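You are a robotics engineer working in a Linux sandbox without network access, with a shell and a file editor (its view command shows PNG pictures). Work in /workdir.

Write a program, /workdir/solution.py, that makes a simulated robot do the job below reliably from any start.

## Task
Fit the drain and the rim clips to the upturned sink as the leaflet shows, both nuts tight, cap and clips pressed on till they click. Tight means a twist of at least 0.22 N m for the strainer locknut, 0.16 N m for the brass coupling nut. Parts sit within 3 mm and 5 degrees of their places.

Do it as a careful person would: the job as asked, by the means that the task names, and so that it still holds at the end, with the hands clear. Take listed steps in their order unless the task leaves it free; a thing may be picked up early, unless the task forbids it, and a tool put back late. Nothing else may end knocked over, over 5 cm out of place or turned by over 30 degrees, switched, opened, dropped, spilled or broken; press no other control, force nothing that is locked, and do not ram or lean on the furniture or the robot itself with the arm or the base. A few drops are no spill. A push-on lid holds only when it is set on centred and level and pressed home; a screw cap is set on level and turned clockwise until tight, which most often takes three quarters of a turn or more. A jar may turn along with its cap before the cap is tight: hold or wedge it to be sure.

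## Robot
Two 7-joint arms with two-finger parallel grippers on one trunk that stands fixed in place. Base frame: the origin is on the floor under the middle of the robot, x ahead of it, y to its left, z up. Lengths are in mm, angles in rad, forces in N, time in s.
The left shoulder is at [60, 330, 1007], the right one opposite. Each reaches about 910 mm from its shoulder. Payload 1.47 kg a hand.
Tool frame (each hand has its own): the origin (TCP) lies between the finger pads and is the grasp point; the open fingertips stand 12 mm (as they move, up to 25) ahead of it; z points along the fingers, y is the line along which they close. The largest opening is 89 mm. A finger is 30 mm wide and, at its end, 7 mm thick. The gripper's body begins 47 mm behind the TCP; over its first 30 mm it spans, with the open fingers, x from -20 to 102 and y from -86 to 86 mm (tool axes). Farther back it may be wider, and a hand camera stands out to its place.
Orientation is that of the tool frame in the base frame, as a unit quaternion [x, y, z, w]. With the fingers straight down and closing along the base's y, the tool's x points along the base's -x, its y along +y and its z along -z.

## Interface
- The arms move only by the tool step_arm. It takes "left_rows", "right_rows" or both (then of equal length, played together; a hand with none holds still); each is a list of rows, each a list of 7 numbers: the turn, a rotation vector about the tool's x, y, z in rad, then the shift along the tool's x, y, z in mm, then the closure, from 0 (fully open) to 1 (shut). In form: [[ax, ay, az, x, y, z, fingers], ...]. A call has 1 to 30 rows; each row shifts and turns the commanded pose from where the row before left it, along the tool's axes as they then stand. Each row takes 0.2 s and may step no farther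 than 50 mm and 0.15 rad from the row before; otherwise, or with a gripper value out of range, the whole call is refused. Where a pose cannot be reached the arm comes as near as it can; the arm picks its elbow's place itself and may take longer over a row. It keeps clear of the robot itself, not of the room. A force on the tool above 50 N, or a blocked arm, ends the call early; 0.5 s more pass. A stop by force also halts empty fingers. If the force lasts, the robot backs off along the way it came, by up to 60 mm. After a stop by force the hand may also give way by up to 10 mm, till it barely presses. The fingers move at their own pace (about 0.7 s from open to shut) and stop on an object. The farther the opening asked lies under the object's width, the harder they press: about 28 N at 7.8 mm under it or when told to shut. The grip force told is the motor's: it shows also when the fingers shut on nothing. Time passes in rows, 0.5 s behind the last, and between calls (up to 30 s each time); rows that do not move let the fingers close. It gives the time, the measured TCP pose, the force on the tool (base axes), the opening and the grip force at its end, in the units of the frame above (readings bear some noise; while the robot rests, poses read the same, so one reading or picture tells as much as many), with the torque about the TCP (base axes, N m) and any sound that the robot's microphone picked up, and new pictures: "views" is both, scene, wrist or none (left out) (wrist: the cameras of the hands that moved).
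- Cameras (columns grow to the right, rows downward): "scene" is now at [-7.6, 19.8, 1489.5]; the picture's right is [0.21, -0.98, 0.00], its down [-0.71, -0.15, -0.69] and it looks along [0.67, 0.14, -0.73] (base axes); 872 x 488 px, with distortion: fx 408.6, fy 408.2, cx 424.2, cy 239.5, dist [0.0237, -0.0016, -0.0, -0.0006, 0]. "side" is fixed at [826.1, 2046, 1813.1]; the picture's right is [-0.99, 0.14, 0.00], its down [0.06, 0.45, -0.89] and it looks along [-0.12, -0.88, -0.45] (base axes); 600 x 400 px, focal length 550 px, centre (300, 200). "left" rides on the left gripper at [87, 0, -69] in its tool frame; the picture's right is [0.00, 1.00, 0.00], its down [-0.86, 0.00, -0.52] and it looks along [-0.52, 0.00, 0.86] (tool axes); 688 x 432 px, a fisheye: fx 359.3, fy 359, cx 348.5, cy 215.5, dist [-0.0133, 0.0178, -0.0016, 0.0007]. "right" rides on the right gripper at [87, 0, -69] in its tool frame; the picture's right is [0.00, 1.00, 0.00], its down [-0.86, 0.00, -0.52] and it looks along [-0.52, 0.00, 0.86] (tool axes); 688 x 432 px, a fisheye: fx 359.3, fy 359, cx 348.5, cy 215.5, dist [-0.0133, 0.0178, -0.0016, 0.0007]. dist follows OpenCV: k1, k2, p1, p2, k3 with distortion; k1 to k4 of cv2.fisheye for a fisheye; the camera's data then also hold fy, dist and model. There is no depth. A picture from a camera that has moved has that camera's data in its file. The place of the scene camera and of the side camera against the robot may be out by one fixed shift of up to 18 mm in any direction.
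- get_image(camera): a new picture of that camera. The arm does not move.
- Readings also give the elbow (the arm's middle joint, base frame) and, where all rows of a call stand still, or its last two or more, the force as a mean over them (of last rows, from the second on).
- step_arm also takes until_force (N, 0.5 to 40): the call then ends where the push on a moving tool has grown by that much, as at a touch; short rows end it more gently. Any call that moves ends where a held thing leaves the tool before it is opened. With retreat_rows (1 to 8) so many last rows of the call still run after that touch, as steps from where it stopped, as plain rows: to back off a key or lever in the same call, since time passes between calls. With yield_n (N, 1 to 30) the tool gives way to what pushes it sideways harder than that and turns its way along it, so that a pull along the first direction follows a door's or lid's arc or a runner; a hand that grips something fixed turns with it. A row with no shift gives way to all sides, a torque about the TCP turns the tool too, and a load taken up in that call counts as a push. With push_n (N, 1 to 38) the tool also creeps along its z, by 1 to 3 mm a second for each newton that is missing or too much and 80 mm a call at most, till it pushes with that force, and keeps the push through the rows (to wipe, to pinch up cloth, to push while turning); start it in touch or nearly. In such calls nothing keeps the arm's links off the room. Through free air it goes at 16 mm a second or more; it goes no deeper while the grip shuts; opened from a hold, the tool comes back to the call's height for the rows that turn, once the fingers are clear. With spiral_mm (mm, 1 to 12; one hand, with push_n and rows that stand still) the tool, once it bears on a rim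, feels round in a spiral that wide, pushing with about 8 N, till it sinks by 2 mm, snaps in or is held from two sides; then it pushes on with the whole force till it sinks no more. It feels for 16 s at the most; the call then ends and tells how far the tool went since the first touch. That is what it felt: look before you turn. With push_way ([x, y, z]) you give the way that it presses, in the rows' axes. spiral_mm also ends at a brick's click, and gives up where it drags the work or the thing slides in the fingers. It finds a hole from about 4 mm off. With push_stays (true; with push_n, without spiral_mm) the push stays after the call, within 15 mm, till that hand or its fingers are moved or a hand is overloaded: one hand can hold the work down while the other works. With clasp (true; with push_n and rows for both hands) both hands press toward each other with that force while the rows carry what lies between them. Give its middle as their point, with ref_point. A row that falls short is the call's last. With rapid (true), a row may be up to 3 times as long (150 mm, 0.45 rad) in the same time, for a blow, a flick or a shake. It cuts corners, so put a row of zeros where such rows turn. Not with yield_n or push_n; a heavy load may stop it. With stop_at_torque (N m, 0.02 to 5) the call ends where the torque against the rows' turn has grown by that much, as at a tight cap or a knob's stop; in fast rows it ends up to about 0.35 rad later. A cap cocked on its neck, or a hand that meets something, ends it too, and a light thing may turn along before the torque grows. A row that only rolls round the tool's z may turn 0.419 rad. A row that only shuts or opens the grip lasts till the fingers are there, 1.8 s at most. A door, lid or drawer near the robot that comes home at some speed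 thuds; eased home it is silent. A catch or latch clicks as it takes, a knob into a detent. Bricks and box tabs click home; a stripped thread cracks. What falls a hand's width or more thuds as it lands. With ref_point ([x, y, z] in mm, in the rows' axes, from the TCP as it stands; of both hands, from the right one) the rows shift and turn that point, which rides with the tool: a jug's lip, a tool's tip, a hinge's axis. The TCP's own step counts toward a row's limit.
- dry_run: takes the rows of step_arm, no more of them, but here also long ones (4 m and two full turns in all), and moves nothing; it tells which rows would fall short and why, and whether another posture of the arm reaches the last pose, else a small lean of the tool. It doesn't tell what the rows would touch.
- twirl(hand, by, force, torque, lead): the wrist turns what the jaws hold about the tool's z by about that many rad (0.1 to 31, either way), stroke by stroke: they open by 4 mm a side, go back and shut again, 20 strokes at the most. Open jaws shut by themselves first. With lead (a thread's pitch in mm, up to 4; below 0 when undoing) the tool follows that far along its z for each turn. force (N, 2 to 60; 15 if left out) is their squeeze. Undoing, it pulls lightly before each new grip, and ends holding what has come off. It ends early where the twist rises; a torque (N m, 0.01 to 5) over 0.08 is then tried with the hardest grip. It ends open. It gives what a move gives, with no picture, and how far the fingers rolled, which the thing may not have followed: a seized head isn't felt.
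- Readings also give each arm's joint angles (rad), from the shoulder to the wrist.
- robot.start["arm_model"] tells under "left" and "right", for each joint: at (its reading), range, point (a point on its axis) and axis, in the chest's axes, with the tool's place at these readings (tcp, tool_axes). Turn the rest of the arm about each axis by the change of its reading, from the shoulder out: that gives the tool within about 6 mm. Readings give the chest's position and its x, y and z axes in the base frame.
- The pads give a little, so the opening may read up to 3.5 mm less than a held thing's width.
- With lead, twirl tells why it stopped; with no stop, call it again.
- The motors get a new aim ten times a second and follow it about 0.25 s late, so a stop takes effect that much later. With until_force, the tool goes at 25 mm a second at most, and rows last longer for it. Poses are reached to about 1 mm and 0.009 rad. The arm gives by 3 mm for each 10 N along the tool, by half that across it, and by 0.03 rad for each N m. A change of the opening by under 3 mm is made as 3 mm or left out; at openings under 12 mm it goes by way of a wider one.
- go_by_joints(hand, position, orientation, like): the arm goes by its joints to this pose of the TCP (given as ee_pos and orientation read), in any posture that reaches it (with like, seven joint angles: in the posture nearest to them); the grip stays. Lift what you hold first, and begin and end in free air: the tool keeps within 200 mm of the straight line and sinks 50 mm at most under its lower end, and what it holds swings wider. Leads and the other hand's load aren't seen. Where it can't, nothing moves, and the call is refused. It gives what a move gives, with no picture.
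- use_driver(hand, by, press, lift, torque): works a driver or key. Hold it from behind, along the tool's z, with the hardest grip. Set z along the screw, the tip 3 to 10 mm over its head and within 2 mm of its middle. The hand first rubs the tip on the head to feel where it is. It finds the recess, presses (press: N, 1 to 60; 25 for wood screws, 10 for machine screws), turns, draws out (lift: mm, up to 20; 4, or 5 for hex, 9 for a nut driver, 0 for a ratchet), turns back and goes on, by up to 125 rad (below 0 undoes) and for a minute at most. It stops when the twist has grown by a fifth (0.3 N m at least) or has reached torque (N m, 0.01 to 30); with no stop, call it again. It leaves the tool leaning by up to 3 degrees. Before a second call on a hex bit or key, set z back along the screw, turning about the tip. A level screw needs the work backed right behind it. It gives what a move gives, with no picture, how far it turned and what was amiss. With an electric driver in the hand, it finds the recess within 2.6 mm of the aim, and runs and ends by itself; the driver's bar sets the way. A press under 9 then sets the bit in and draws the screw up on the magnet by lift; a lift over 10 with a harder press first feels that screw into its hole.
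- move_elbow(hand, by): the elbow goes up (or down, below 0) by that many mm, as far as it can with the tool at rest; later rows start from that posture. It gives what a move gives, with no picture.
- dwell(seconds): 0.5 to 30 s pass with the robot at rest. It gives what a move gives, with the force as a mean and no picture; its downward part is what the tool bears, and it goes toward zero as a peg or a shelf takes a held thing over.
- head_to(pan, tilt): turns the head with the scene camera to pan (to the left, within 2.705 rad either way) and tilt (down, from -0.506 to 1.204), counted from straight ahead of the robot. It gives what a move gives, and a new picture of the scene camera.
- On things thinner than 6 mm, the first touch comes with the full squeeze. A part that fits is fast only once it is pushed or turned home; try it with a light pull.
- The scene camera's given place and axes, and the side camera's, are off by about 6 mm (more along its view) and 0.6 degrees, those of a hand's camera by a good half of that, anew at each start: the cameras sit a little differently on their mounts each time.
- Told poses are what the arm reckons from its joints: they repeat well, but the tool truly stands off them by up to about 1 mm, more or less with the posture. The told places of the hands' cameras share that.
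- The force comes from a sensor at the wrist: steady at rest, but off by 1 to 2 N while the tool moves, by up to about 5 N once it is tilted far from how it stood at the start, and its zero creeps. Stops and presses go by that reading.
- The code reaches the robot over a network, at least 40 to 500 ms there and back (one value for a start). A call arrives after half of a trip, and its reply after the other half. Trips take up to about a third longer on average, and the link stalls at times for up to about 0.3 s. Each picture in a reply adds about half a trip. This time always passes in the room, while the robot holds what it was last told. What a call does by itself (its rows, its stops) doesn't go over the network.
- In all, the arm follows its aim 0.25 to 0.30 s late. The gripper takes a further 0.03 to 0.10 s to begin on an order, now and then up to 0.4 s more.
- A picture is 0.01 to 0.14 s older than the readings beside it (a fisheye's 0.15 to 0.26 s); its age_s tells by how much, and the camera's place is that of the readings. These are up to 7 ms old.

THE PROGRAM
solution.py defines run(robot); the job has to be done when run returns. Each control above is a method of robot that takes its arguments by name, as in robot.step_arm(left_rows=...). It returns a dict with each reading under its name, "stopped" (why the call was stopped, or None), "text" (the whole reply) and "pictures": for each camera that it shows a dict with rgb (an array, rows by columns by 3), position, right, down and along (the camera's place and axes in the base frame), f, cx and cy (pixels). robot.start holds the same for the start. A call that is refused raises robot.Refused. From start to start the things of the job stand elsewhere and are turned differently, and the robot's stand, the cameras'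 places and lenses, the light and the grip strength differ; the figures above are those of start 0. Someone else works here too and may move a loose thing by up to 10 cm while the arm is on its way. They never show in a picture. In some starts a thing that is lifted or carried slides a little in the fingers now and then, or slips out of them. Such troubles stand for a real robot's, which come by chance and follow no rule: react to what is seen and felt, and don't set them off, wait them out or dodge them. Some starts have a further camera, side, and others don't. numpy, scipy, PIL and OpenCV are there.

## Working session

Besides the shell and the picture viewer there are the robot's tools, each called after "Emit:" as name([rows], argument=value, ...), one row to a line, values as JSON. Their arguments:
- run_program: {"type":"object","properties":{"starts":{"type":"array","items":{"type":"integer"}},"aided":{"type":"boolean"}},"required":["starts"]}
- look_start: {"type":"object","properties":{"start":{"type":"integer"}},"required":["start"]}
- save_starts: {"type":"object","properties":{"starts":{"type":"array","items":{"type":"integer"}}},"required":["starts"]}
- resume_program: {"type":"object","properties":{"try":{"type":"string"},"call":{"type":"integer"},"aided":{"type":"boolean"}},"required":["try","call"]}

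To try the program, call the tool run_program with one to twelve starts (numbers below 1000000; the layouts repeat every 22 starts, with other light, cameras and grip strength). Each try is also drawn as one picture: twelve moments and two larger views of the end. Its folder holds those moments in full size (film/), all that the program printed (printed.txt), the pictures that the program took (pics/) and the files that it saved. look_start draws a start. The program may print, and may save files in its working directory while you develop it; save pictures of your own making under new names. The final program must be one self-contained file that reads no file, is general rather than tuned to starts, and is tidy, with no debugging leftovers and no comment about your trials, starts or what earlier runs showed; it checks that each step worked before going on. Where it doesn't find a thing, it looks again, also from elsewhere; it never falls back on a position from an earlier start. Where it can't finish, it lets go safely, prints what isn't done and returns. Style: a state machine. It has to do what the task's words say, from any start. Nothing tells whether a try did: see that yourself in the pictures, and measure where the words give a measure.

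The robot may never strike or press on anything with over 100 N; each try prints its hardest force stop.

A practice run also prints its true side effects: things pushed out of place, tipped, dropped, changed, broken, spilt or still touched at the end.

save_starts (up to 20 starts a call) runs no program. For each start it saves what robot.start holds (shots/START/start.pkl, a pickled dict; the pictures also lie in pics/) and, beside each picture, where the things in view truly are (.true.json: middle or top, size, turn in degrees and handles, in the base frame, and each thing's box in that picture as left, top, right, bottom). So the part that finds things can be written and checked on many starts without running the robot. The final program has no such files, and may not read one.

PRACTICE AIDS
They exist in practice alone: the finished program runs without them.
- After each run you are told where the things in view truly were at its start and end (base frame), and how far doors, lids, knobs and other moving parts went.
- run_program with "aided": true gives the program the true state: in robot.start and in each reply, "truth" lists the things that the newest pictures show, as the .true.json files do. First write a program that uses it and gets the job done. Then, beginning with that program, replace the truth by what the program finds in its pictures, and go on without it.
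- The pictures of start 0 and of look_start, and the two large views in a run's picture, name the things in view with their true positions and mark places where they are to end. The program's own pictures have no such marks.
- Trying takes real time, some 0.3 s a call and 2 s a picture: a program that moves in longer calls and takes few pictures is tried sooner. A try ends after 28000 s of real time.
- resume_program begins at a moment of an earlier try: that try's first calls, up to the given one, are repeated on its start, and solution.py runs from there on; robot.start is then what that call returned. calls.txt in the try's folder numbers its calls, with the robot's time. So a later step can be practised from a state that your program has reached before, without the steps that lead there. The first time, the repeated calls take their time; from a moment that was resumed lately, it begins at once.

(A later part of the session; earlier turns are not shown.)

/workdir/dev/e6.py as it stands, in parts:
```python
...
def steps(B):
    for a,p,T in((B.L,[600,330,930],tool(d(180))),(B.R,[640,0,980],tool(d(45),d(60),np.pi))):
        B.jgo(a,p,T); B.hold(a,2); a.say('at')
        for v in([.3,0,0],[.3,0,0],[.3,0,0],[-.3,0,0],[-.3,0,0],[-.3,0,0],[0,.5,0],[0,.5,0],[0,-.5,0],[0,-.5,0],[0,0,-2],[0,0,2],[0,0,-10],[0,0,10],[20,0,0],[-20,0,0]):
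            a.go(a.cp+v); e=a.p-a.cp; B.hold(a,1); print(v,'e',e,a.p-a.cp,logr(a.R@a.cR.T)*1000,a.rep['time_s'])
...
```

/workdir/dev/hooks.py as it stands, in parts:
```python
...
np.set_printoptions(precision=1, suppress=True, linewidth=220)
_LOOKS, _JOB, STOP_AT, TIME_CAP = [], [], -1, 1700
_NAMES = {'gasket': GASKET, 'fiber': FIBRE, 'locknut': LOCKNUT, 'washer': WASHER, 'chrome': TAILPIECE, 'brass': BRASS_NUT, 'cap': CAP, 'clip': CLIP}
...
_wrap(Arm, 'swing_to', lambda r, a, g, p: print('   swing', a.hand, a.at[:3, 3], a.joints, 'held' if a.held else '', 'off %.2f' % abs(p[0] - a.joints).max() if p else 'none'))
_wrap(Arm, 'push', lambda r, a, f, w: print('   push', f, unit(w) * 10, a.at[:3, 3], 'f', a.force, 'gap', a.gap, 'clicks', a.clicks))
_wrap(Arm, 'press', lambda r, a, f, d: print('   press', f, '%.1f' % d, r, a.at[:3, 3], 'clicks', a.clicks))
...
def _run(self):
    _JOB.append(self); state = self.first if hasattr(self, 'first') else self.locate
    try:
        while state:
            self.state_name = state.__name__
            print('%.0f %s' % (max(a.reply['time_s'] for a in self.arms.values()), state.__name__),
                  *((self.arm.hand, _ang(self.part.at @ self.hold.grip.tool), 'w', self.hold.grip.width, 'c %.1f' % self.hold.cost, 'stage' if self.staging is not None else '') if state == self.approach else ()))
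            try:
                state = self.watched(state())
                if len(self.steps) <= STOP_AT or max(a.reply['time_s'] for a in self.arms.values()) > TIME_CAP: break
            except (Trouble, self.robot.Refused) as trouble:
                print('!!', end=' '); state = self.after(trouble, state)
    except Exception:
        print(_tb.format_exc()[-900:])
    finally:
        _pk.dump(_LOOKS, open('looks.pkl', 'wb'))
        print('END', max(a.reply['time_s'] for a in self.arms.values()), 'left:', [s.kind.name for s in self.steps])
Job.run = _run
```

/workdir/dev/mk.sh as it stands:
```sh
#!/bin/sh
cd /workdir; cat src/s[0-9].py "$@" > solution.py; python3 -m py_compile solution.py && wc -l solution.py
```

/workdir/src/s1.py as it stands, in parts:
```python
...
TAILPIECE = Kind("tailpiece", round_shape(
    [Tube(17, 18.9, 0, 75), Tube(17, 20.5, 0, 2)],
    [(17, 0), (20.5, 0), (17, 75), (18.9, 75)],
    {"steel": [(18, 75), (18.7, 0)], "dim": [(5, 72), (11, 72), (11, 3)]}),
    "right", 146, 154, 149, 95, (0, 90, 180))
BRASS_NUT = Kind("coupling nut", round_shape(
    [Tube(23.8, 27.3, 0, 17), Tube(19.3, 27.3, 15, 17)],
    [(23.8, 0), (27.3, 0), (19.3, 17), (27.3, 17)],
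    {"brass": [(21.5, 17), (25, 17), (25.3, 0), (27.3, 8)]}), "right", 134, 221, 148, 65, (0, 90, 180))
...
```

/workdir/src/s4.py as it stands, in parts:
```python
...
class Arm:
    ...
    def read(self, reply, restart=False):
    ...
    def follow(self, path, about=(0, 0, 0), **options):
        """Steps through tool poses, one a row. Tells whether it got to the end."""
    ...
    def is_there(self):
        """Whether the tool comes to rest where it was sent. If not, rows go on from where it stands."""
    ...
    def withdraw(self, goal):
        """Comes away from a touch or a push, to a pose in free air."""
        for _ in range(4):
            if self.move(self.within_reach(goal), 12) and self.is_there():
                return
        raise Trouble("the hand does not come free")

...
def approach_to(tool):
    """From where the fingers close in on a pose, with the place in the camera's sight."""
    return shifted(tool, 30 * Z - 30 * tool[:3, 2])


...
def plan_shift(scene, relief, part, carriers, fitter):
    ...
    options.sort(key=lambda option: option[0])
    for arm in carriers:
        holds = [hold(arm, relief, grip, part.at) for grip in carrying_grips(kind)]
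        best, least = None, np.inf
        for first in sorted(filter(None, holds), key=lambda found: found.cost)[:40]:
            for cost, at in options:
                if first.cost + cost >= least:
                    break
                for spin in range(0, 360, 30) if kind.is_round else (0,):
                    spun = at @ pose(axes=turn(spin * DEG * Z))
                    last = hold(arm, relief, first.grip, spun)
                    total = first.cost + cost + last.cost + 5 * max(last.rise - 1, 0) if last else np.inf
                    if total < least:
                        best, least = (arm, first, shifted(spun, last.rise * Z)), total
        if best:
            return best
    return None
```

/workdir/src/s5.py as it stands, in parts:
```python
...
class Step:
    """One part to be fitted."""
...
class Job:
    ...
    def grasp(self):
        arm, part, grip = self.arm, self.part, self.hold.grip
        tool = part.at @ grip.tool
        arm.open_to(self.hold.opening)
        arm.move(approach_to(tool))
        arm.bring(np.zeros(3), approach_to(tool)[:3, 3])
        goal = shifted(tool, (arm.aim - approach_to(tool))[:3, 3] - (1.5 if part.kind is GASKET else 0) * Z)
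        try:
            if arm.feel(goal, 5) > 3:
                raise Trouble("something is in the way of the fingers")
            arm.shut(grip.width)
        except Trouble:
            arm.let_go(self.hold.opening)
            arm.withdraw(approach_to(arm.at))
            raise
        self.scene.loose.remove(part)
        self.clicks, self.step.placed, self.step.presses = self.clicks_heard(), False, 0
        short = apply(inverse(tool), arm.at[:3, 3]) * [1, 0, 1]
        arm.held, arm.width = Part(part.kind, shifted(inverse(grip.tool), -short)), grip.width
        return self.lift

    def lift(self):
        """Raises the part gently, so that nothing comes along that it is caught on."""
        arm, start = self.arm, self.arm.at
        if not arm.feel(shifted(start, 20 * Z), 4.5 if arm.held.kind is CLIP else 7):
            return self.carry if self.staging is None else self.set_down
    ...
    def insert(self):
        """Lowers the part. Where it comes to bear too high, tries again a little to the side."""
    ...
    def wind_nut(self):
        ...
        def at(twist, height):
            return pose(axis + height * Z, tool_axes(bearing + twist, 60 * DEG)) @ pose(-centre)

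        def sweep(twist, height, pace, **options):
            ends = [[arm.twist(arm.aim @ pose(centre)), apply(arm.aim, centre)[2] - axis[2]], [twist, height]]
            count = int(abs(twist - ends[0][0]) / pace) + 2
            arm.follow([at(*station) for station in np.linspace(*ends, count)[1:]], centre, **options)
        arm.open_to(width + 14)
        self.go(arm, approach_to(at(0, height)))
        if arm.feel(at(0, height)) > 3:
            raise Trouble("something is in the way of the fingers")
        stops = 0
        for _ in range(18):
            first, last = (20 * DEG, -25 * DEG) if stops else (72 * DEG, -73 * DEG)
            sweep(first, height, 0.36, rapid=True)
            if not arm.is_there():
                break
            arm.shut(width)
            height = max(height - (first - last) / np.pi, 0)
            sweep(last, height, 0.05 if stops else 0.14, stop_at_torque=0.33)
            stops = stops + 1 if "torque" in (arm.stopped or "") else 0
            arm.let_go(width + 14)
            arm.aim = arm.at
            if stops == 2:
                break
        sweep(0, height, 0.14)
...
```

```bash
cd /workdir; python3 - <<'E'
def sub(f,a,b,n=1):
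    s=open(f).read(); assert s.count(a)==n,(f,a,s.count(a)); open(f,'w').write(s.replace(a,b))
sub('src/s4.py','for spin in range(0, 360, 30) if kind.is_round else (0,):','for spin in range(0, 360, 30 if kind.is_round else 180):')
sub('src/s5.py','''            arm.follow([at(*station) for station in np.linspace(*ends, count)[1:]], centre, **options)
''','''            return arm.follow([at(*station) for station in np.linspace(*ends, count)[1:]], centre, **options)
''')
sub('src/s5.py','''            sweep(first, height, 0.36, rapid=True)
            if not arm.is_there():
                break
''','''            if not any(sweep(first, height, 0.36, rapid=True) and arm.is_there() for _ in range(2)):
                break
''')
sub('src/s5.py','''        arm.withdraw(approach_to(arm.at))
        return self.plan

''','''        arm.withdraw(approach_to(arm.at))
        if self.staging is None and part.kind in (TAILPIECE, BRASS_NUT):
            return self.step_back
        return self.plan

    def step_back(self):
        """Takes up the last step again, as its part is loose and may have been knocked."""
        last = self.scene.fitted.pop()
        self.steps.insert(0, Step(last.kind, last.kind.hand, last.at, placed=True))
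        return self.inspect

''')
E
sed -i 's/^#rep(/rep(/' /tmp/t8.py; python3 /tmp/t8.py 2>&1 | grep -E "  shift"; cat dev/smoke.py
```

```text
  shift None 0.4732186794281006
  shift (array([ 44.69,  -4.47, -20.25]), array([639.38, 479.39, 758.5 ])) 0.5446081161499023
  shift (array([ 90.52, -29.89,   1.12]), array([629.54, 514.67, 758.5 ])) 0.8550465106964111
exec(open('/workdir/dev/lib.py').read())
class Fake:
    class Refused(Exception): pass
    def __init__(s,n):
        s.start=pickle.load(open(f'/workdir/shots/{n}/start.pkl','rb')); s.t=0; s.calls=0; s.minslack=1e9
        s.T={h:pose(s.start[h+'_ee_pos'],Rotation.from_quat(s.start[h+'_orientation']).as_matrix()) for h in('left','right')}; s.g={h:88.8 for h in s.T}; s.n=0; s.q={h:np.array(s.start[h+'_joint angles']) for h in s.T}; s.least=9; s.swings=[]
    def reply(s,stopped=None,text=''):
        s.calls+=1; r={'stopped':stopped,'text':text,'time_s':s.t}
        for h,T in s.T.items():
            r.update({h+'_ee_pos':T[:3,3],h+'_orientation':Rotation.from_matrix(T[:3,:3]).as_quat(),h+'_contact_force':[0,0,0],h+'_joint angles':s.q[h],h+'_finger_gap':s.g[h]})
        return r
    def go_by_joints(s,hand,position,orientation,like): s.T[hand]=pose(position,Rotation.from_quat(orientation).as_matrix()); s.t+=4; s.q[hand]=np.array(like); s.swings.append(J.name+(':'+J.step.kind.name[:4] if J.steps else '')+('*' if J.arms[hand].held else '')); return s.reply()
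    def twirl(s,hand,**k): s.t+=100; s.T[hand]=shifted(s.T[hand],-Z*0); return s.reply('torque')
    def step_arm(s,left_rows=None,right_rows=None,ref_point=(0,0,0),rapid=False,**k):
        h='left' if left_rows else 'right'; rows=left_rows or right_rows; assert 1<=len(rows)<=30; import json; json.dumps([rows,k,list(ref_point)]); a=J.arms[h]
        for r in rows:
            st=pose(np.add(r[3:6],ref_point),turn(r[:3]))@pose(-np.array(ref_point,float)); m=3 if rapid else 1
            assert length(st[:3,3])<=50*m and length(r[:3])<=0.15*m,(r,J.name); s.t+=0.2
            if J.name=='wind_nut': s.T[h]=s.T[h]@st; continue
            q,lw=a.chain.reach(s.q[h],s.T[h]@st); q,lw=a.chain.reach(q,s.T[h]@st); s.least=min(s.least,lw)
            if lw<0: print('   short',J.name,J.step.kind.name if J.steps else '',h,q,lw); continue
            s.T[h]=s.T[h]@st; s.q[h]=q
            sl=a.slack(s.T[h])
            if sl<0: print('   slack %.0f'%sl,J.name,J.step.kind.name if J.steps else '')
            if J.name in('carry','search','approach','set_down','finish','plan') and J.scene.loose:
                pass
        s.t+=0.65; g=88.8*(1-rows[-1][6]); s.g[h]=g if not s.width or g>s.width else s.width
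        if 'stop_at_torque' in k: s.n+=1; return s.reply('torque' if s.n>8 or J.name=='wind_locknut' else None)
        return s.reply(text='heard: snap' if 'push_n' in k and J.name=='press_home' else '')
    width=0
for n in eval(sys.argv[1]):
    TS=truth_scene(n); F=Fake(n); J=Job(F); t0=time.time()
    Arm.look=lambda s: (s.wait(),type('V',(),{'tool':s.at}))[1]
    find_sink=lambda v: TS.sink
    def survey(s,view,kinds,sites,tipped):
        for p in TS.loose:
            if p.kind in kinds and min(np.linalg.norm(sites[:,:2]-p.middle[:2],axis=1))<30 and p not in s.loose and not getattr(p,'seen',0): s.loose.append(p); p.seen=1
    Scene.survey=survey; Scene.study=lambda s,v,p:p; Scene.sight=lambda *a:True
    Scene.on_place=lambda s,v,k,h:Part(k,shifted(s.sink@h,Z*(0 if J.step.fast or k in(WASHER,FIBRE) else 3)))
    find_in_hand=lambda v,k,e:Part(k,e)
    if not hasattr(Arm,'oshut'): Arm.oshut=Arm.shut; Arm.olet=Arm.let_go; Arm.ofeel=Arm.feel
    def shut(s,w): F.width=w; s.oshut(w)
    def let(s,g): F.width=0; s.olet(g)
    def feel(s,goal,force=4):
        return s.ofeel(goal,force)
    Arm.shut,Arm.let_go,Arm.feel=shut,let,feel; Arm.press=lambda s,f,d:-Z
    state=J.locate; log=[]
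    while state:
        J.name=state.__name__; log.append('%s %.0f'%(J.name,F.t))
        try: state=state()
        except Trouble as e: state=J.after(e,state)
    if len(sys.argv)>2: print(', '.join(log))
    print(n,'sim %.0f calls %d cpu %.0f least %.2f'%(F.t,F.calls,time.time()-t0,F.least),*F.swings[2:],flush=True)
```

```bash
cd /workdir; sed -i "s/print('END', max/print(('\\\\n' + ' ' * 1500) * (STOP_AT == -1) + '\\\\nEND', max/; s/-1, 1700/-1, 2100/" dev/hooks.py; grep -n "END" dev/hooks.py; sed -i "s/lambda r, a, f, w: print('   push'/lambda r, a, f, w, **k: print('   push'/" dev/hooks.py; (OMP_NUM_THREADS=1 timeout 500 python3 dev/smoke.py "[4,0,12]" > /tmp/sm1.txt 2>&1 &); OMP_NUM_THREADS=1 timeout 500 python3 dev/smoke.py "[21,8,18]" 2>&1 | grep -v fitted | cut -c1-200; sleep 20; grep -v fitted /tmp/sm1.txt | cut -c1-200; dev/mk.sh dev/hooks.py
```

```text
75:        print(('\n' + ' ' * 1500) * (STOP_AT == -1) + '\nEND', max(a.reply['time_s'] for a in self.arms.values()), 'left:', [s.kind.name for s in self.steps])
21 sim 676 calls 351 cpu 43 least 0.50 approach:tail approach:cap approach:rim  search:rim 
8 sim 649 calls 337 cpu 39 least 0.45 approach:tail approach:rim  approach:rim 
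18 sim 677 calls 348 cpu 44 least 0.20 approach:tail press_home:cap
4 sim 676 calls 342 cpu 43 least 0.23 approach:tail approach:cap approach:rim  search:rim 
0 sim 672 calls 347 cpu 39 least 0.20 approach:tail press_home:cap
12 sim 687 calls 354 cpu 44 least 0.51 approach:tail
2057 solution.py
```

Emit:
run_program(starts=[70,74,80,87,69,81,83,85,66,72,84,67], aided=true)

```text
start 70: the program ran to its end; ended at 978 s after 461 calls; force stops 0; side effects: none; picture: runs/026_start70/film.png
truly, at the start (base frame, mm): rubber drain gasket middle [590.0, 345.0, 762.0], turned -90.0 degrees; fiber friction ring middle [590.0, 437.0, 761.0], turned -90.0 degrees; flanged tailpiece washer middle [685.0, 437.0, 766.0], turned -90.0 degrees; chrome tailpiece middle [685.0, -85.0, 789.0], turned -90.0 degrees; strainer locknut middle [685.0, 345.0, 766.0], turned -90.0 degrees; brass coupling nut middle [761.0, -160.0, 760.0], turned 178.0 degrees; pipe dust cap middle [590.0, -85.0, 760.0], turned -90.0 degrees; sink rim clip middle [594.0, 570.0, 754.0], turned 90.0 degrees; sink rim clip middle [638.0, 537.0, 759.0], turned 108.0 degrees; sink rim clip middle [662.0, -258.0, 759.0], turned -91.0 degrees; sink rim clip middle [781.0, -101.0, 759.0], turned -54.0 degrees; upturned bar sink middle [710.0, 130.0, 824.0], turned -90.0 degrees
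truly, at the end (base frame, mm): rubber drain gasket middle [710.0, 128.0, 854.0], turned -112.0 degrees; fiber friction ring middle [709.0, 128.0, 857.0], turned -120.0 degrees; flanged tailpiece washer middle [709.0, 128.0, 900.0], turned -125.0 degrees; chrome tailpiece middle [709.0, 128.0, 935.0], turned -87.0 degrees; strainer locknut middle [709.0, 128.0, 865.0], turned -113.0 degrees; brass coupling nut middle [709.0, 128.0, 895.0], turned -172.0 degrees; pipe dust cap middle [709.0, 128.0, 969.0], turned -75.0 degrees; sink rim clip middle [769.0, 263.0, 776.0], turned 90.0 degrees; sink rim clip middle [649.0, 263.0, 776.0], turned 90.0 degrees; sink rim clip middle [769.0, -7.0, 776.0], turned -90.0 degrees; sink rim clip middle [649.0, -7.0, 776.0], turned -90.0 degrees
 263.9 791.1] sl 0 sc 0.69 err [-0.5 -0.1  0.1] tilt 1 slid [ 0.   0.1 -0. ] [-0.  -0.1  0. ]
   sight True [708.3 128.2 752. ] -0.3 [[709.0, 128.0, 824.0]]
940 insert
   feel left 1.6 [648.9 285.7 785.4] f [-0.7  0.1  0.3] part [648.7 263.4   3.9]
943 release
947 inspect
   look 59 l [648.7 313.6 829. ] -90/60/0 q [ 1.1  0.   1.1 -1.8]
   on_place rim clip [649.3 263.4 777.2] sl 1 sc 0.83 err [0.3 0.4 0.2] tilt 0
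950 press_home
   feel left 8.5 [646.2 266.3 826.7] f [-0.7  0.4  0.2]  
   press 26 4.4 [ -4.2   0.8 -19. ] [646.7 266.4 826.6] clicks 1
   > 962.9 ['heard: snap'] 
   push 38 [-2.2  0.4 -9.8] [647.2 265.5 829.1] f [-0.5  0.3 -0.5] gap 0.0 clicks 2
965 inspect
   look 60 l [649.3 313.4 828.8] -90/60/0 q [ 1.1  0.   1.1 -1.8]
   on_place rim clip [649.4 263.9 778.2] sl 1 sc 0.82 err [0.4 0.9 2.2] tilt 0
rim clip fitted
969 begin
969 finish
   swing left [ 510.7  560.7 1112.3] [-0.5 -0.3 -0.   2.1 -0.   0.8  0. ]  off 0.01
978 report
All parts are fitted.

                                                                                                                                                                                                                                                                                                                                                                                                                                                                                                                                                                                                                                                                                                                                                                                                                                                                                                                                                                                                                                                                                                                                                                                                                                                                                                                                                                                                                                                                                                                                                            
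END 977.6 left: []

start 74: the program ran to its end; ended at 833 s after 325 calls; force stops 0; side effects: none; picture: runs/026_start74/film.png
truly, at the start (base frame, mm): rubber drain gasket middle [590.0, 295.0, 762.0], turned -90.0 degrees; fiber friction ring middle [590.0, 387.0, 761.0], turned -90.0 degrees; flanged tailpiece washer middle [685.0, 387.0, 766.0], turned -90.0 degrees; chrome tailpiece middle [738.0, -175.0, 789.0], turned -33.0 degrees; strainer locknut middle [685.0, 295.0, 766.0], turned -90.0 degrees; brass coupling nut middle [590.0, -227.0, 760.0], turned -90.0 degrees; pipe dust cap middle [590.0, -135.0, 760.0], turned -90.0 degrees; sink rim clip middle [647.0, 460.0, 759.0], turned -51.0 degrees; sink rim clip middle [704.0, 451.0, 759.0], turned -147.0 degrees; sink rim clip middle [561.0, -337.0, 759.0], turned -4.0 degrees; sink rim clip middle [735.0, -100.0, 759.0], turned 138.0 degrees
truly, at the end (base frame, mm): rubber drain gasket middle [709.0, 81.0, 854.0], turned -70.0 degrees; fiber friction ring middle [708.0, 81.0, 857.0], turned -99.0 degrees; flanged tailpiece washer middle [737.0, -175.0, 758.0], turned -117.0 degrees; chrome tailpiece middle [737.0, -175.0, 794.0], turned -26.0 degrees; strainer locknut middle [708.0, 81.0, 865.0], turned -159.0 degrees; brass coupling nut middle [590.0, -227.0, 760.0], turned -90.0 degrees; pipe dust cap middle [590.0, -135.0, 760.0], turned -90.0 degrees; sink rim clip middle [647.0, 460.0, 759.0], turned -51.0 degrees; sink rim clip middle [704.0, 451.0, 759.0], turned -147.0 degrees; sink rim clip middle [561.0, -337.0, 759.0], turned -4.0 degrees; sink rim clip middle [735.0, -100.0, 759.0], turned 138.0 degrees
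 [703.7 451.7] 0.73; rim cl [646.4 460.4] 0.72
807 search
   look 59 l [648.3 428.5 998.7] 0/15/0 q [-0.2  0.1  0.9 -0.2]
   survey coupli [ 588.9 -227.1] 0.85; cap [ 588.8 -135.5] 0.70; rim cl [ 734.4 -100. ] 0.84; tailpi [ 737.7 -175.4] 0.79; flange [711.1  75.6] 0.59; rim cl [646.6 459.8] 0.81; rim cl [704.1 451.3] 0.81; rim cl [492.1 354.7] 0.38
   survey coupli [ 588.9 -227.1] 0.85; cap [ 588.8 -135.5] 0.70; rim cl [ 734.4 -100. ] 0.84; tailpi [ 737.7 -175.4] 0.79; flange [711.1  75.6] 0.59; rim cl [646.6 459.8] 0.81; rim cl [704.1 451.3] 0.81; rim cl [492.1 354.7] 0.38; flange [765.8 212.7] 0.45
819 plan
   look 60 l [691.4 224.8 879.8] -9/35/0 q [-0.   0.1  0.1 -0.1]
   study None
!! flanged washer, plan: it is not where it was seen
828 give_up
828 finish
833 report
Not done: flanged washer, tailpiece, coupling nut, cap, rim clip, rim clip, rim clip, rim clip

                                                                                                                                                                                                                                                                                                                                                                                                                                                                                                                                                                                                                                                                                                                                                                                                                                                                                                                                                                                                                                                                                                                                                                                                                                                                                                                                                                                                                                                                                                                                                            
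END 833.1 left: ['flanged washer', 'tailpiece', 'coupling nut', 'cap', 'rim clip', 'rim clip', 'rim clip', 'rim clip']

start 80: the program ran to its end; ended at 814 s after 306 calls; force stops 0; side effects: none; picture: runs/026_start80/film.png
truly, at the start (base frame, mm): rubber drain gasket middle [590.0, 345.0, 762.0], turned -90.0 degrees; fiber friction ring middle [590.0, 437.0, 761.0], turned -90.0 degrees; flanged tailpiece washer middle [685.0, 437.0, 766.0], turned -90.0 degrees; chrome tailpiece middle [685.0, -85.0, 789.0], turned -90.0 degrees; strainer locknut middle [685.0, 345.0, 766.0], turned -90.0 degrees; brass coupling nut middle [768.0, -78.0, 760.0], turned -62.0 degrees; pipe dust cap middle [590.0, -85.0, 760.0], turned -90.0 degrees; sink rim clip middle [747.0, 508.0, 759.0], turned 106.0 degrees; sink rim clip middle [742.0, 325.0, 759.0], turned 42.0 degrees; sink rim clip middle [742.0, -231.0, 759.0], turned 18.0 degrees; sink rim clip middle [707.0, -157.0, 759.0], turned -123.0 degrees
truly, at the end (base frame, mm): rubber drain gasket middle [708.0, 131.0, 854.0], turned -107.0 degrees; fiber friction ring middle [709.0, 131.0, 857.0], turned -119.0 degrees; flanged tailpiece washer middle [684.0, -85.0, 758.0], turned -124.0 degrees; chrome tailpiece middle [684.0, -85.0, 794.0], turned -95.0 degrees; strainer locknut middle [708.0, 131.0, 865.0], turned -114.0 degrees; brass coupling nut middle [768.0, -78.0, 760.0], turned -62.0 degrees; pipe dust cap middle [590.0, -85.0, 760.0], turned -90.0 degrees; sink rim clip middle [747.0, 508.0, 759.0], turned 106.0 degrees; sink rim clip middle [742.0, 325.0, 759.0], turned 42.0 degrees; sink rim clip middle [742.0, -231.0, 759.0], turned 18.0 degrees; sink rim clip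 middle [707.0, -157.0, 759.0], turned -123.0 degrees
oupli [770.  -78.3] 0.78; cap [592.  -84.6] 0.72; rim cl [ 709.2 -157.5] 0.76; rim cl [ 743.6 -230.5] 0.70; tailpi [686.2 -87.2] 0.87; flange [767.8 264.9] 0.38; rim cl [746.1 508.4] 0.84; rim cl [741.  325.4] 0.78; rim cl [652.2 272.8] 0.43; rim cl [490.6 395.3] 0.40
   survey coupli [770.  -78.3] 0.78; cap [592.  -84.6] 0.72; rim cl [ 709.2 -157.5] 0.76; rim cl [ 743.6 -230.5] 0.70; tailpi [686.2 -87.2] 0.87; flange [767.8 264.9] 0.38; rim cl [746.1 508.4] 0.84; rim cl [741.  325.4] 0.78; rim cl [490.6 395.3] 0.40; flange [644.7 264.1] 0.45
798 plan
798 approach left 90/0/0 w 41.20000000000001 c 1.3 stage
   look 56 l [644.5 264.6 840.9] 90/0/0 q [ 0.4 -0.3  1.   1.9]
   study None
!! flanged washer, approach: it is not where it was seen
809 give_up
809 finish
814 report
Not done: flanged washer, tailpiece, coupling nut, cap, rim clip, rim clip, rim clip, rim clip

                                                                                                                                                                                                                                                                                                                                                                                                                                                                                                                                                                                                                                                                                                                                                                                                                                                                                                                                                                                                                                                                                                                                                                                                                                                                                                                                                                                                                                                                                                                          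                                  
END 814.2 left: ['flanged washer', 'tailpiece', 'coupling nut', 'cap', 'rim clip', 'rim clip', 'rim clip', 'rim clip']

start 87: the program ran to its end; ended at 813 s after 299 calls; force stops 0; side effects: none; picture: runs/026_start87/film.png
truly, at the start (base frame, mm): rubber drain gasket middle [590.0, 345.0, 762.0], turned -90.0 degrees; fiber friction ring middle [590.0, 437.0, 761.0], turned -90.0 degrees; flanged tailpiece washer middle [685.0, 437.0, 766.0], turned -90.0 degrees; chrome tailpiece middle [685.0, -85.0, 789.0], turned -90.0 degrees; strainer locknut middle [685.0, 345.0, 766.0], turned -90.0 degrees; brass coupling nut middle [781.0, -112.0, 760.0], turned -25.0 degrees; pipe dust cap middle [590.0, -85.0, 760.0], turned -90.0 degrees; sink rim clip middle [714.0, 490.0, 759.0], turned -28.0 degrees; sink rim clip middle [730.0, 572.0, 753.0], turned 90.0 degrees; sink rim clip middle [552.0, -254.0, 759.0], turned 149.0 degrees; sink rim clip middle [705.0, -155.0, 759.0], turned -124.0 degrees; upturned bar sink middle [710.0, 130.0, 824.0], turned -90.0 degrees
truly, at the end (base frame, mm): rubber drain gasket middle [710.0, 128.0, 854.0], turned -111.0 degrees; fiber friction ring middle [709.0, 128.0, 857.0], turned -123.0 degrees; flanged tailpiece washer middle [683.0, -86.0, 758.0], turned -124.0 degrees; chrome tailpiece middle [683.0, -86.0, 798.0], turned -93.0 degrees; strainer locknut middle [708.0, 128.0, 865.0], turned -116.0 degrees; brass coupling nut middle [781.0, -112.0, 760.0], turned -25.0 degrees; pipe dust cap middle [590.0, -85.0, 760.0], turned -90.0 degrees; sink rim clip middle [714.0, 490.0, 759.0], turned -28.0 degrees; sink rim clip middle [731.0, 573.0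, 752.0], turned 90.0 degrees; sink rim clip middle [552.0, -255.0, 759.0], turned 149.0 degrees; sink rim clip middle [705.0, -155.0, 759.0], turned -124.0 degrees
 not where it was seen
780 recover
783 plan
783 search
   look 56 l [ 615.   400.5 1024.8] 0/31/0 q [ 0.5  0.2  0.5 -0.3]
   survey cap [590.4 -84.6] 0.71; rim cl [ 706.4 -153.8] 0.80; rim cl [ 551.6 -253.7] 0.76; tailpi [685.3 -85.5] 0.86; flange [711.1 128.5] 0.63; rim cl [714.7 491.1] 0.87; rim cl [729.3 572.3] 0.43
   survey cap [590.4 -84.6] 0.71; rim cl [ 706.4 -153.8] 0.80; rim cl [ 551.6 -253.7] 0.76; tailpi [685.3 -85.5] 0.86; flange [711.1 128.5] 0.63; rim cl [714.7 491.1] 0.87; rim cl [729.3 572.3] 0.43; flange [695.2 178. ] 0.53
788 plan
788 approach left -70/0/0 w 41.20000000000001 c 0.9 stage
   look 57 l [697.9 170.3 977. ] -70/0/0 q [ 0.6 -0.4  1.5 -0.8]
   study None
!! flanged washer, approach: it is not where it was seen
807 give_up
807 finish
813 report
Not done: flanged washer, tailpiece, coupling nut, cap, rim clip, rim clip, rim clip, rim clip

                                                                                                                                                                                                                                                                                                                                                                                                                                                                                                                                                                                                                                                                                                                                                                                                                                                                                                                                                                                                                                                                                                                                                                                                                                                                                                                                                                                                           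                                                                                                                                                 
END 813.3 left: ['flanged washer', 'tailpiece', 'coupling nut', 'cap', 'rim clip', 'rim clip', 'rim clip', 'rim clip']

start 69: the program ran to its end; ended at 1052 s after 392 calls; force stops 0; side effects: none; picture: runs/026_start69/film.png
truly, at the start (base frame, mm): rubber drain gasket middle [590.0, 295.0, 762.0], turned -90.0 degrees; fiber friction ring middle [590.0, 387.0, 761.0], turned -90.0 degrees; flanged tailpiece washer middle [685.0, 387.0, 766.0], turned -90.0 degrees; chrome tailpiece middle [685.0, -135.0, 789.0], turned -90.0 degrees; strainer locknut middle [685.0, 295.0, 766.0], turned -90.0 degrees; brass coupling nut middle [590.0, -227.0, 760.0], turned -90.0 degrees; pipe dust cap middle [769.0, -114.0, 760.0], turned -95.0 degrees; sink rim clip middle [737.0, 474.0, 759.0], turned 35.0 degrees; sink rim clip middle [555.0, 504.0, 759.0], turned 132.0 degrees; sink rim clip middle [762.0, -289.0, 759.0], turned 80.0 degrees; sink rim clip middle [756.0, -177.0, 759.0], turned 154.0 degrees
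truly, at the end (base frame, mm): rubber drain gasket middle [709.0, 78.0, 854.0], turned -71.0 degrees; fiber friction ring middle [708.0, 79.0, 857.0], turned -133.0 degrees; flanged tailpiece washer middle [604.0, -312.0, 758.0], turned -160.0 degrees; chrome tailpiece middle [604.0, -312.0, 793.0], turned -130.0 degrees; strainer locknut middle [708.0, 78.0, 865.0], turned 160.0 degrees; brass coupling nut middle [590.0, -227.0, 760.0], turned -90.0 degrees; pipe dust cap middle [769.0, -114.0, 760.0], turned -95.0 degrees; sink rim clip middle [737.0, 474.0, 759.0], turned 35.0 degrees; sink rim clip middle [555.0, 504.0, 759.0], turned 133.0 degrees; sink rim clip middle [762.0, -289.0, 759.0], turned 80.0 degrees; sink rim clip middle [756.0, -177.0, 759.0], turned 155.0 degrees
1026 recover
1029 plan
1029 search
   look 70 l [ 614.9  350.1 1025.1] 0/31/0 q [-0.1  0.   0.5 -0.1]
   survey coupli [ 591.1 -226.3] 0.88; cap [ 770.8 -113.5] 0.80; rim cl [ 764.4 -289.3] 0.79; rim cl [ 758.3 -175.5] 0.71; tailpi [ 603.7 -311.1] 0.80; rim cl [736.2 473.2] 0.77; rim cl [567.2 508.2] 0.49
   survey coupli [ 591.1 -226.3] 0.88; cap [ 770.8 -113.5] 0.80; rim cl [ 764.4 -289.3] 0.79; rim cl [ 758.3 -175.5] 0.71; tailpi [ 603.7 -311.1] 0.80; rim cl [736.2 473.2] 0.77; rim cl [567.2 508.2] 0.49; flange [724.7 -38. ] 0.68
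1032 plan
1032 approach left -30/30/0 w 41.20000000000001 c 1.3 stage
   look 71 l [710.  -29.7 935.7] -30/30/0 q [ 0.1 -0.1  0.5  0. ]
   study None
!! flanged washer, approach: it is not where it was seen
1046 give_up
1046 finish
1052 report
Not done: flanged washer, tailpiece, coupling nut, cap, rim clip, rim clip, rim clip, rim clip

                                                                                                                                                                                                                                                                                                                                                                                                                                                                                                                                                                                                                                                                                                                                                                                                                                                                                                                                                                                                                                                                                                                                                                                                                                                                                                                                                                                                                                                                                                                                                            
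END 1051.9 left: ['flanged washer', 'tailpiece', 'coupling nut', 'cap', 'rim clip', 'rim clip', 'rim clip', 'rim clip']

start 81: the program ran to its end; ended at 963 s after 432 calls; force stops 0; side effects: none; picture: runs/026_start81/film.png
truly, at the start (base frame, mm): rubber drain gasket middle [590.0, 345.0, 762.0], turned -90.0 degrees; fiber friction ring middle [590.0, 437.0, 761.0], turned -90.0 degrees; flanged tailpiece washer middle [685.0, 437.0, 766.0], turned -90.0 degrees; chrome tailpiece middle [685.0, -85.0, 789.0], turned -90.0 degrees; strainer locknut middle [685.0, 345.0, 766.0], turned -90.0 degrees; brass coupling nut middle [590.0, -177.0, 760.0], turned -90.0 degrees; pipe dust cap middle [746.0, -173.0, 760.0], turned -153.0 degrees; sink rim clip middle [559.0, 540.0, 759.0], turned -88.0 degrees; sink rim clip middle [754.0, 336.0, 759.0], turned -178.0 degrees; sink rim clip middle [628.0, -248.0, 759.0], turned 114.0 degrees; sink rim clip middle [685.0, -177.0, 773.0], turned -90.0 degrees; upturned bar sink middle [710.0, 130.0, 824.0], turned -90.0 degrees; sink kit board middle [710.0, 130.0, 750.0], turned -90.0 degrees
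truly, at the end (base frame, mm): rubber drain gasket middle [710.0, 130.0, 854.0], turned -110.0 degrees; fiber friction ring middle [710.0, 130.0, 857.0], turned -119.0 degrees; flanged tailpiece washer middle [710.0, 130.0, 900.0], turned -120.0 degrees; chrome tailpiece middle [710.0, 130.0, 935.0], turned -67.0 degrees; strainer locknut middle [710.0, 130.0, 865.0], turned -114.0 degrees; brass coupling nut middle [710.0, 130.0, 895.0], turned -63.0 degrees; pipe dust cap middle [710.0, 130.0, 969.0], turned -128.0 degrees; sink rim clip middle [650.0, 265.0, 776.0], turned 90.0 degrees; sink rim clip middle [770.0, 265.0, 776.0], turned 90.0 degrees; sink rim clip middle [650.0, -5.0, 776.0], turned -90.0 degrees; sink rim clip middle [770.0, -5.0, 776.0], turned -91.0 degrees
ft 0.0 [649.8 287.2 799.7] f [-0.6  0.4  0.3] part [649.9 265.   18.2]
   look 57 l [649.7 287.3 799.7] -90/60/0 q [-1.9 -0.2  1.  -1.7]
   in hand rim clip [650.  265.1 791.4] sl 0 sc 0.70 err [-0.   0.1 -0.6] tilt 0 slid [ 0.1 -0.3 -0. ] [ 0.1 -0.1  0.2]
   sight True [709.7 130.1 752. ] 0.0 [[710.0, 130.0, 824.0]]
928 insert
   feel left 2.6 [649.9 287.5 785.4] f [-0.6  0.2  1.3] part [650.3 265.3   4.1]
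932 release
936 inspect
   look 58 l [649.4 314.9 828.6] -90/60/0 q [-1.9 -0.2  1.1 -1.7]
   on_place rim clip [649.9 265.6 778.6] sl 0 sc 0.84 err [-0.1  0.6  1.6] tilt 0
938 press_home
   feel left 7.0 [647.5 268.3 826.8] f [-0.6  0.2  0.8]  
   > 949.6 ['heard: snap'] 
   press 26 4.5 [ -3.8   0.7 -19. ] [647.5 268.  825.3] clicks 2
952 inspect
   look 59 l [649.2 314.5 828.7] -90/60/0 q [-1.9 -0.2  1.1 -1.7]
   on_place rim clip [649.8 265.2 776. ] sl 0 sc 0.84 err [-0.2  0.2  0. ] tilt 0
rim clip fitted
956 begin
956 finish
962 report
All parts are fitted.

                                                                                                                                                                                                                                                                                                                                                                                                                                                                                                                                                                                                                                                                                                                                                                                                                                                                                                                                                                                                                                                                                                                                                                                                                                                                                                                                                                                                                                                                                                                                                            
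END 962.5 left: []

start 83: the program ran to its end; ended at 1272 s after 541 calls; force stops 0; side effects: none; picture: runs/026_start83/film.png
truly, at the start (base frame, mm): rubber drain gasket middle [590.0, 295.0, 762.0], turned -90.0 degrees; fiber friction ring middle [590.0, 387.0, 761.0], turned -90.0 degrees; flanged tailpiece washer middle [685.0, 387.0, 766.0], turned -90.0 degrees; chrome tailpiece middle [733.0, -128.0, 789.0], turned 98.0 degrees; strainer locknut middle [685.0, 295.0, 766.0], turned -90.0 degrees; brass coupling nut middle [590.0, -227.0, 760.0], turned -90.0 degrees; pipe dust cap middle [782.0, -210.0, 760.0], turned 117.0 degrees; sink rim clip middle [572.0, 512.0, 759.0], turned 75.0 degrees; sink rim clip middle [745.0, 378.0, 759.0], turned -165.0 degrees; sink rim clip middle [745.0, -307.0, 759.0], turned 78.0 degrees; sink rim clip middle [710.0, -187.0, 759.0], turned -112.0 degrees; upturned bar sink middle [710.0, 80.0, 824.0], turned -90.0 degrees; sink kit board middle [710.0, 80.0, 750.0], turned -90.0 degrees
truly, at the end (base frame, mm): rubber drain gasket middle [709.0, 81.0, 854.0], turned -64.0 degrees; fiber friction ring middle [709.0, 79.0, 857.0], turned -90.0 degrees; flanged tailpiece washer middle [709.0, 80.0, 900.0], turned 154.0 degrees; chrome tailpiece middle [709.0, 80.0, 935.0], turned 11.0 degrees; strainer locknut middle [709.0, 80.0, 865.0], turned -118.0 degrees; brass coupling nut middle [709.0, 80.0, 895.0], turned -66.0 degrees; pipe dust cap middle [709.0, 80.0, 969.0], turned 141.0 degrees; sink rim clip middle [769.0, 215.0, 776.0], turned 90.0 degrees; sink rim clip middle [649.0, 216.0, 776.0], turned 89.0 degrees; sink rim clip middle [649.0, -54.0, 776.0], turned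 -90.0 degrees; sink rim clip middle [769.0, -55.0, 776.0], turned -90.0 degrees
.  239.6 800.3] -90/60/0 q [ 1.2 -0.3  0.9 -1.6]
   in hand rim clip [650.5 216.2 792.9] sl 0 sc 0.75 err [ 0.5  0.2 -2.1] tilt 1 slid [-0.2 -0.1  0.2] [ 0.  -0.1  0.1]
   sight True [709.6  81.8 752. ] -0.1 [[709.0, 81.0, 824.0]]
1234 insert
   feel left 0.0 [649.7 240.2 782.3] f [ 0.6 -0.4  3.6] part [650.2 216.8   1.9]
1238 release
1242 inspect
   look 68 l [650.1 266.2 829.7] -90/60/0 q [ 1.3 -0.3  1.  -1.6]
   on_place rim clip [649.6 216.7 776.8] sl 0 sc 0.83 err [ 0.6  0.7 -0.2] tilt 0
1245 press_home
   feel left 9.0 [648.  221.5 826.5] f [0.5 0.3 2.5]  
   > 1255.6 ['heard: snap'] 
   press 26 4.2 [ -1.7   0.9 -14.5] [647.7 221.3 825.2] clicks 2
1258 inspect
   look 69 l [648.6 265.5 828.9] -90/60/0 q [ 1.3 -0.3  1.  -1.6]
   on_place rim clip [649.8 216.8 776.9] sl 0 sc 0.82 err [0.8 0.8 0.9] tilt 0
rim clip fitted
1262 begin
1262 finish
   swing left [ 511.8  510.5 1112.4] [-0.4 -0.4 -0.   2.2  0.   0.8 -0. ]  off 0.01
1272 report
All parts are fitted.

                                                                                                                                                                                                                                                                                                                                                                                                                                                                                                                                                                                                                                                                                                                                                                                                                                                                                                                                                                                                                                                                                                                                                                                                                                                                                                                                                                                            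                                                                                                                                                                
END 1272.2 left: []

start 85: the program ran to its end; ended at 911 s after 446 calls; force stops 0; side effects: none; picture: runs/026_start85/film.png
truly, at the start (base frame, mm): rubber drain gasket middle [590.0, 295.0, 762.0], turned -90.0 degrees; fiber friction ring middle [590.0, 387.0, 761.0], turned -90.0 degrees; flanged tailpiece washer middle [685.0, 387.0, 766.0], turned -90.0 degrees; chrome tailpiece middle [755.0, -150.0, 789.0], turned 54.0 degrees; strainer locknut middle [685.0, 295.0, 766.0], turned -90.0 degrees; brass coupling nut middle [590.0, -227.0, 760.0], turned -90.0 degrees; pipe dust cap middle [764.0, -218.0, 760.0], turned -7.0 degrees; sink rim clip middle [757.0, 491.0, 759.0], turned -12.0 degrees; sink rim clip middle [778.0, 308.0, 759.0], turned 3.0 degrees; sink rim clip middle [695.0, -313.0, 759.0], turned 21.0 degrees; sink rim clip middle [685.0, -227.0, 773.0], turned -90.0 degrees; upturned bar sink middle [710.0, 80.0, 824.0], turned -90.0 degrees; sink kit board middle [710.0, 80.0, 750.0], turned -90.0 degrees
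truly, at the end (base frame, mm): rubber drain gasket middle [711.0, 81.0, 854.0], turned -67.0 degrees; fiber friction ring middle [711.0, 80.0, 857.0], turned -113.0 degrees; flanged tailpiece washer middle [710.0, 81.0, 900.0], turned -110.0 degrees; chrome tailpiece middle [710.0, 81.0, 935.0], turned 69.0 degrees; strainer locknut middle [710.0, 80.0, 865.0], turned -114.0 degrees; brass coupling nut middle [710.0, 80.0, 895.0], turned -68.0 degrees; pipe dust cap middle [710.0, 81.0, 969.0], turned 14.0 degrees; sink rim clip middle [650.0, 215.0, 776.0], turned 90.0 degrees; sink rim clip middle [770.0, 215.0, 776.0], turned 89.0 degrees; sink rim clip middle [649.0, -55.0, 776.0], turned -90.0 degrees; sink rim clip middle [769.0, -55.0, 776.0], turned -90.0 degrees
14.3 791.8] sl 0 sc 0.75 err [ 0.2 -0.7 -0.2] tilt 0 slid [-0.2 -0.2  0.1] [ 0.1 -0.1  0.2]
   sight True [709.9  79.7 752. ] -0.1 [[710.0, 80.0, 824.0]]
874 insert
   feel left 2.6 [650.1 237.2 785.4] f [ 1.1 -0.4  1. ] part [650.4 214.9   4.1]
877 release
881 inspect
   look 58 l [650.6 264.1 829.2] -90/60/0 q [ 1.1  0.1  1.  -1.8]
   on_place rim clip [650.1 214.7 778.8] sl 0 sc 0.80 err [ 0.1 -0.3  1.8] tilt 0
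883 press_home
   feel left 6.5 [647.3 216.4 826.6] f [ 0.5 -0.1  1. ]  
   press 26 4.3 [ -3.1  -0.6 -19. ] [646.7 217.9 826.8] clicks 1
   > 897.7 ['heard: snap'] 
   push 38 [-1.6 -0.3 -9.9] [646.7 217.2 827. ] f [0.5 0.1 0.6] gap 0.0 clicks 2
899 inspect
   look 59 l [650.8 263.5 830.1] -90/60/0 q [ 1.1  0.   1.  -1.8]
   on_place rim clip [650.1 214.9 776.7] sl 0 sc 0.76 err [ 0.1 -0.1  0.7] tilt 0
rim clip fitted
903 begin
903 finish
   swing left [ 509.5  509.3 1111.9] [-0.4 -0.4 -0.   2.2  0.   0.8 -0. ]  off 0.01
911 report
All parts are fitted.

                                                                                                                                                                                                                                                                                                                                                                                                                                                                                                                                                                                                                                                                                                                                                                                                                                                                                                                                                                                                                                                                                                                                                                                                                                                                                                                                                                                                                                                                                                                                                            
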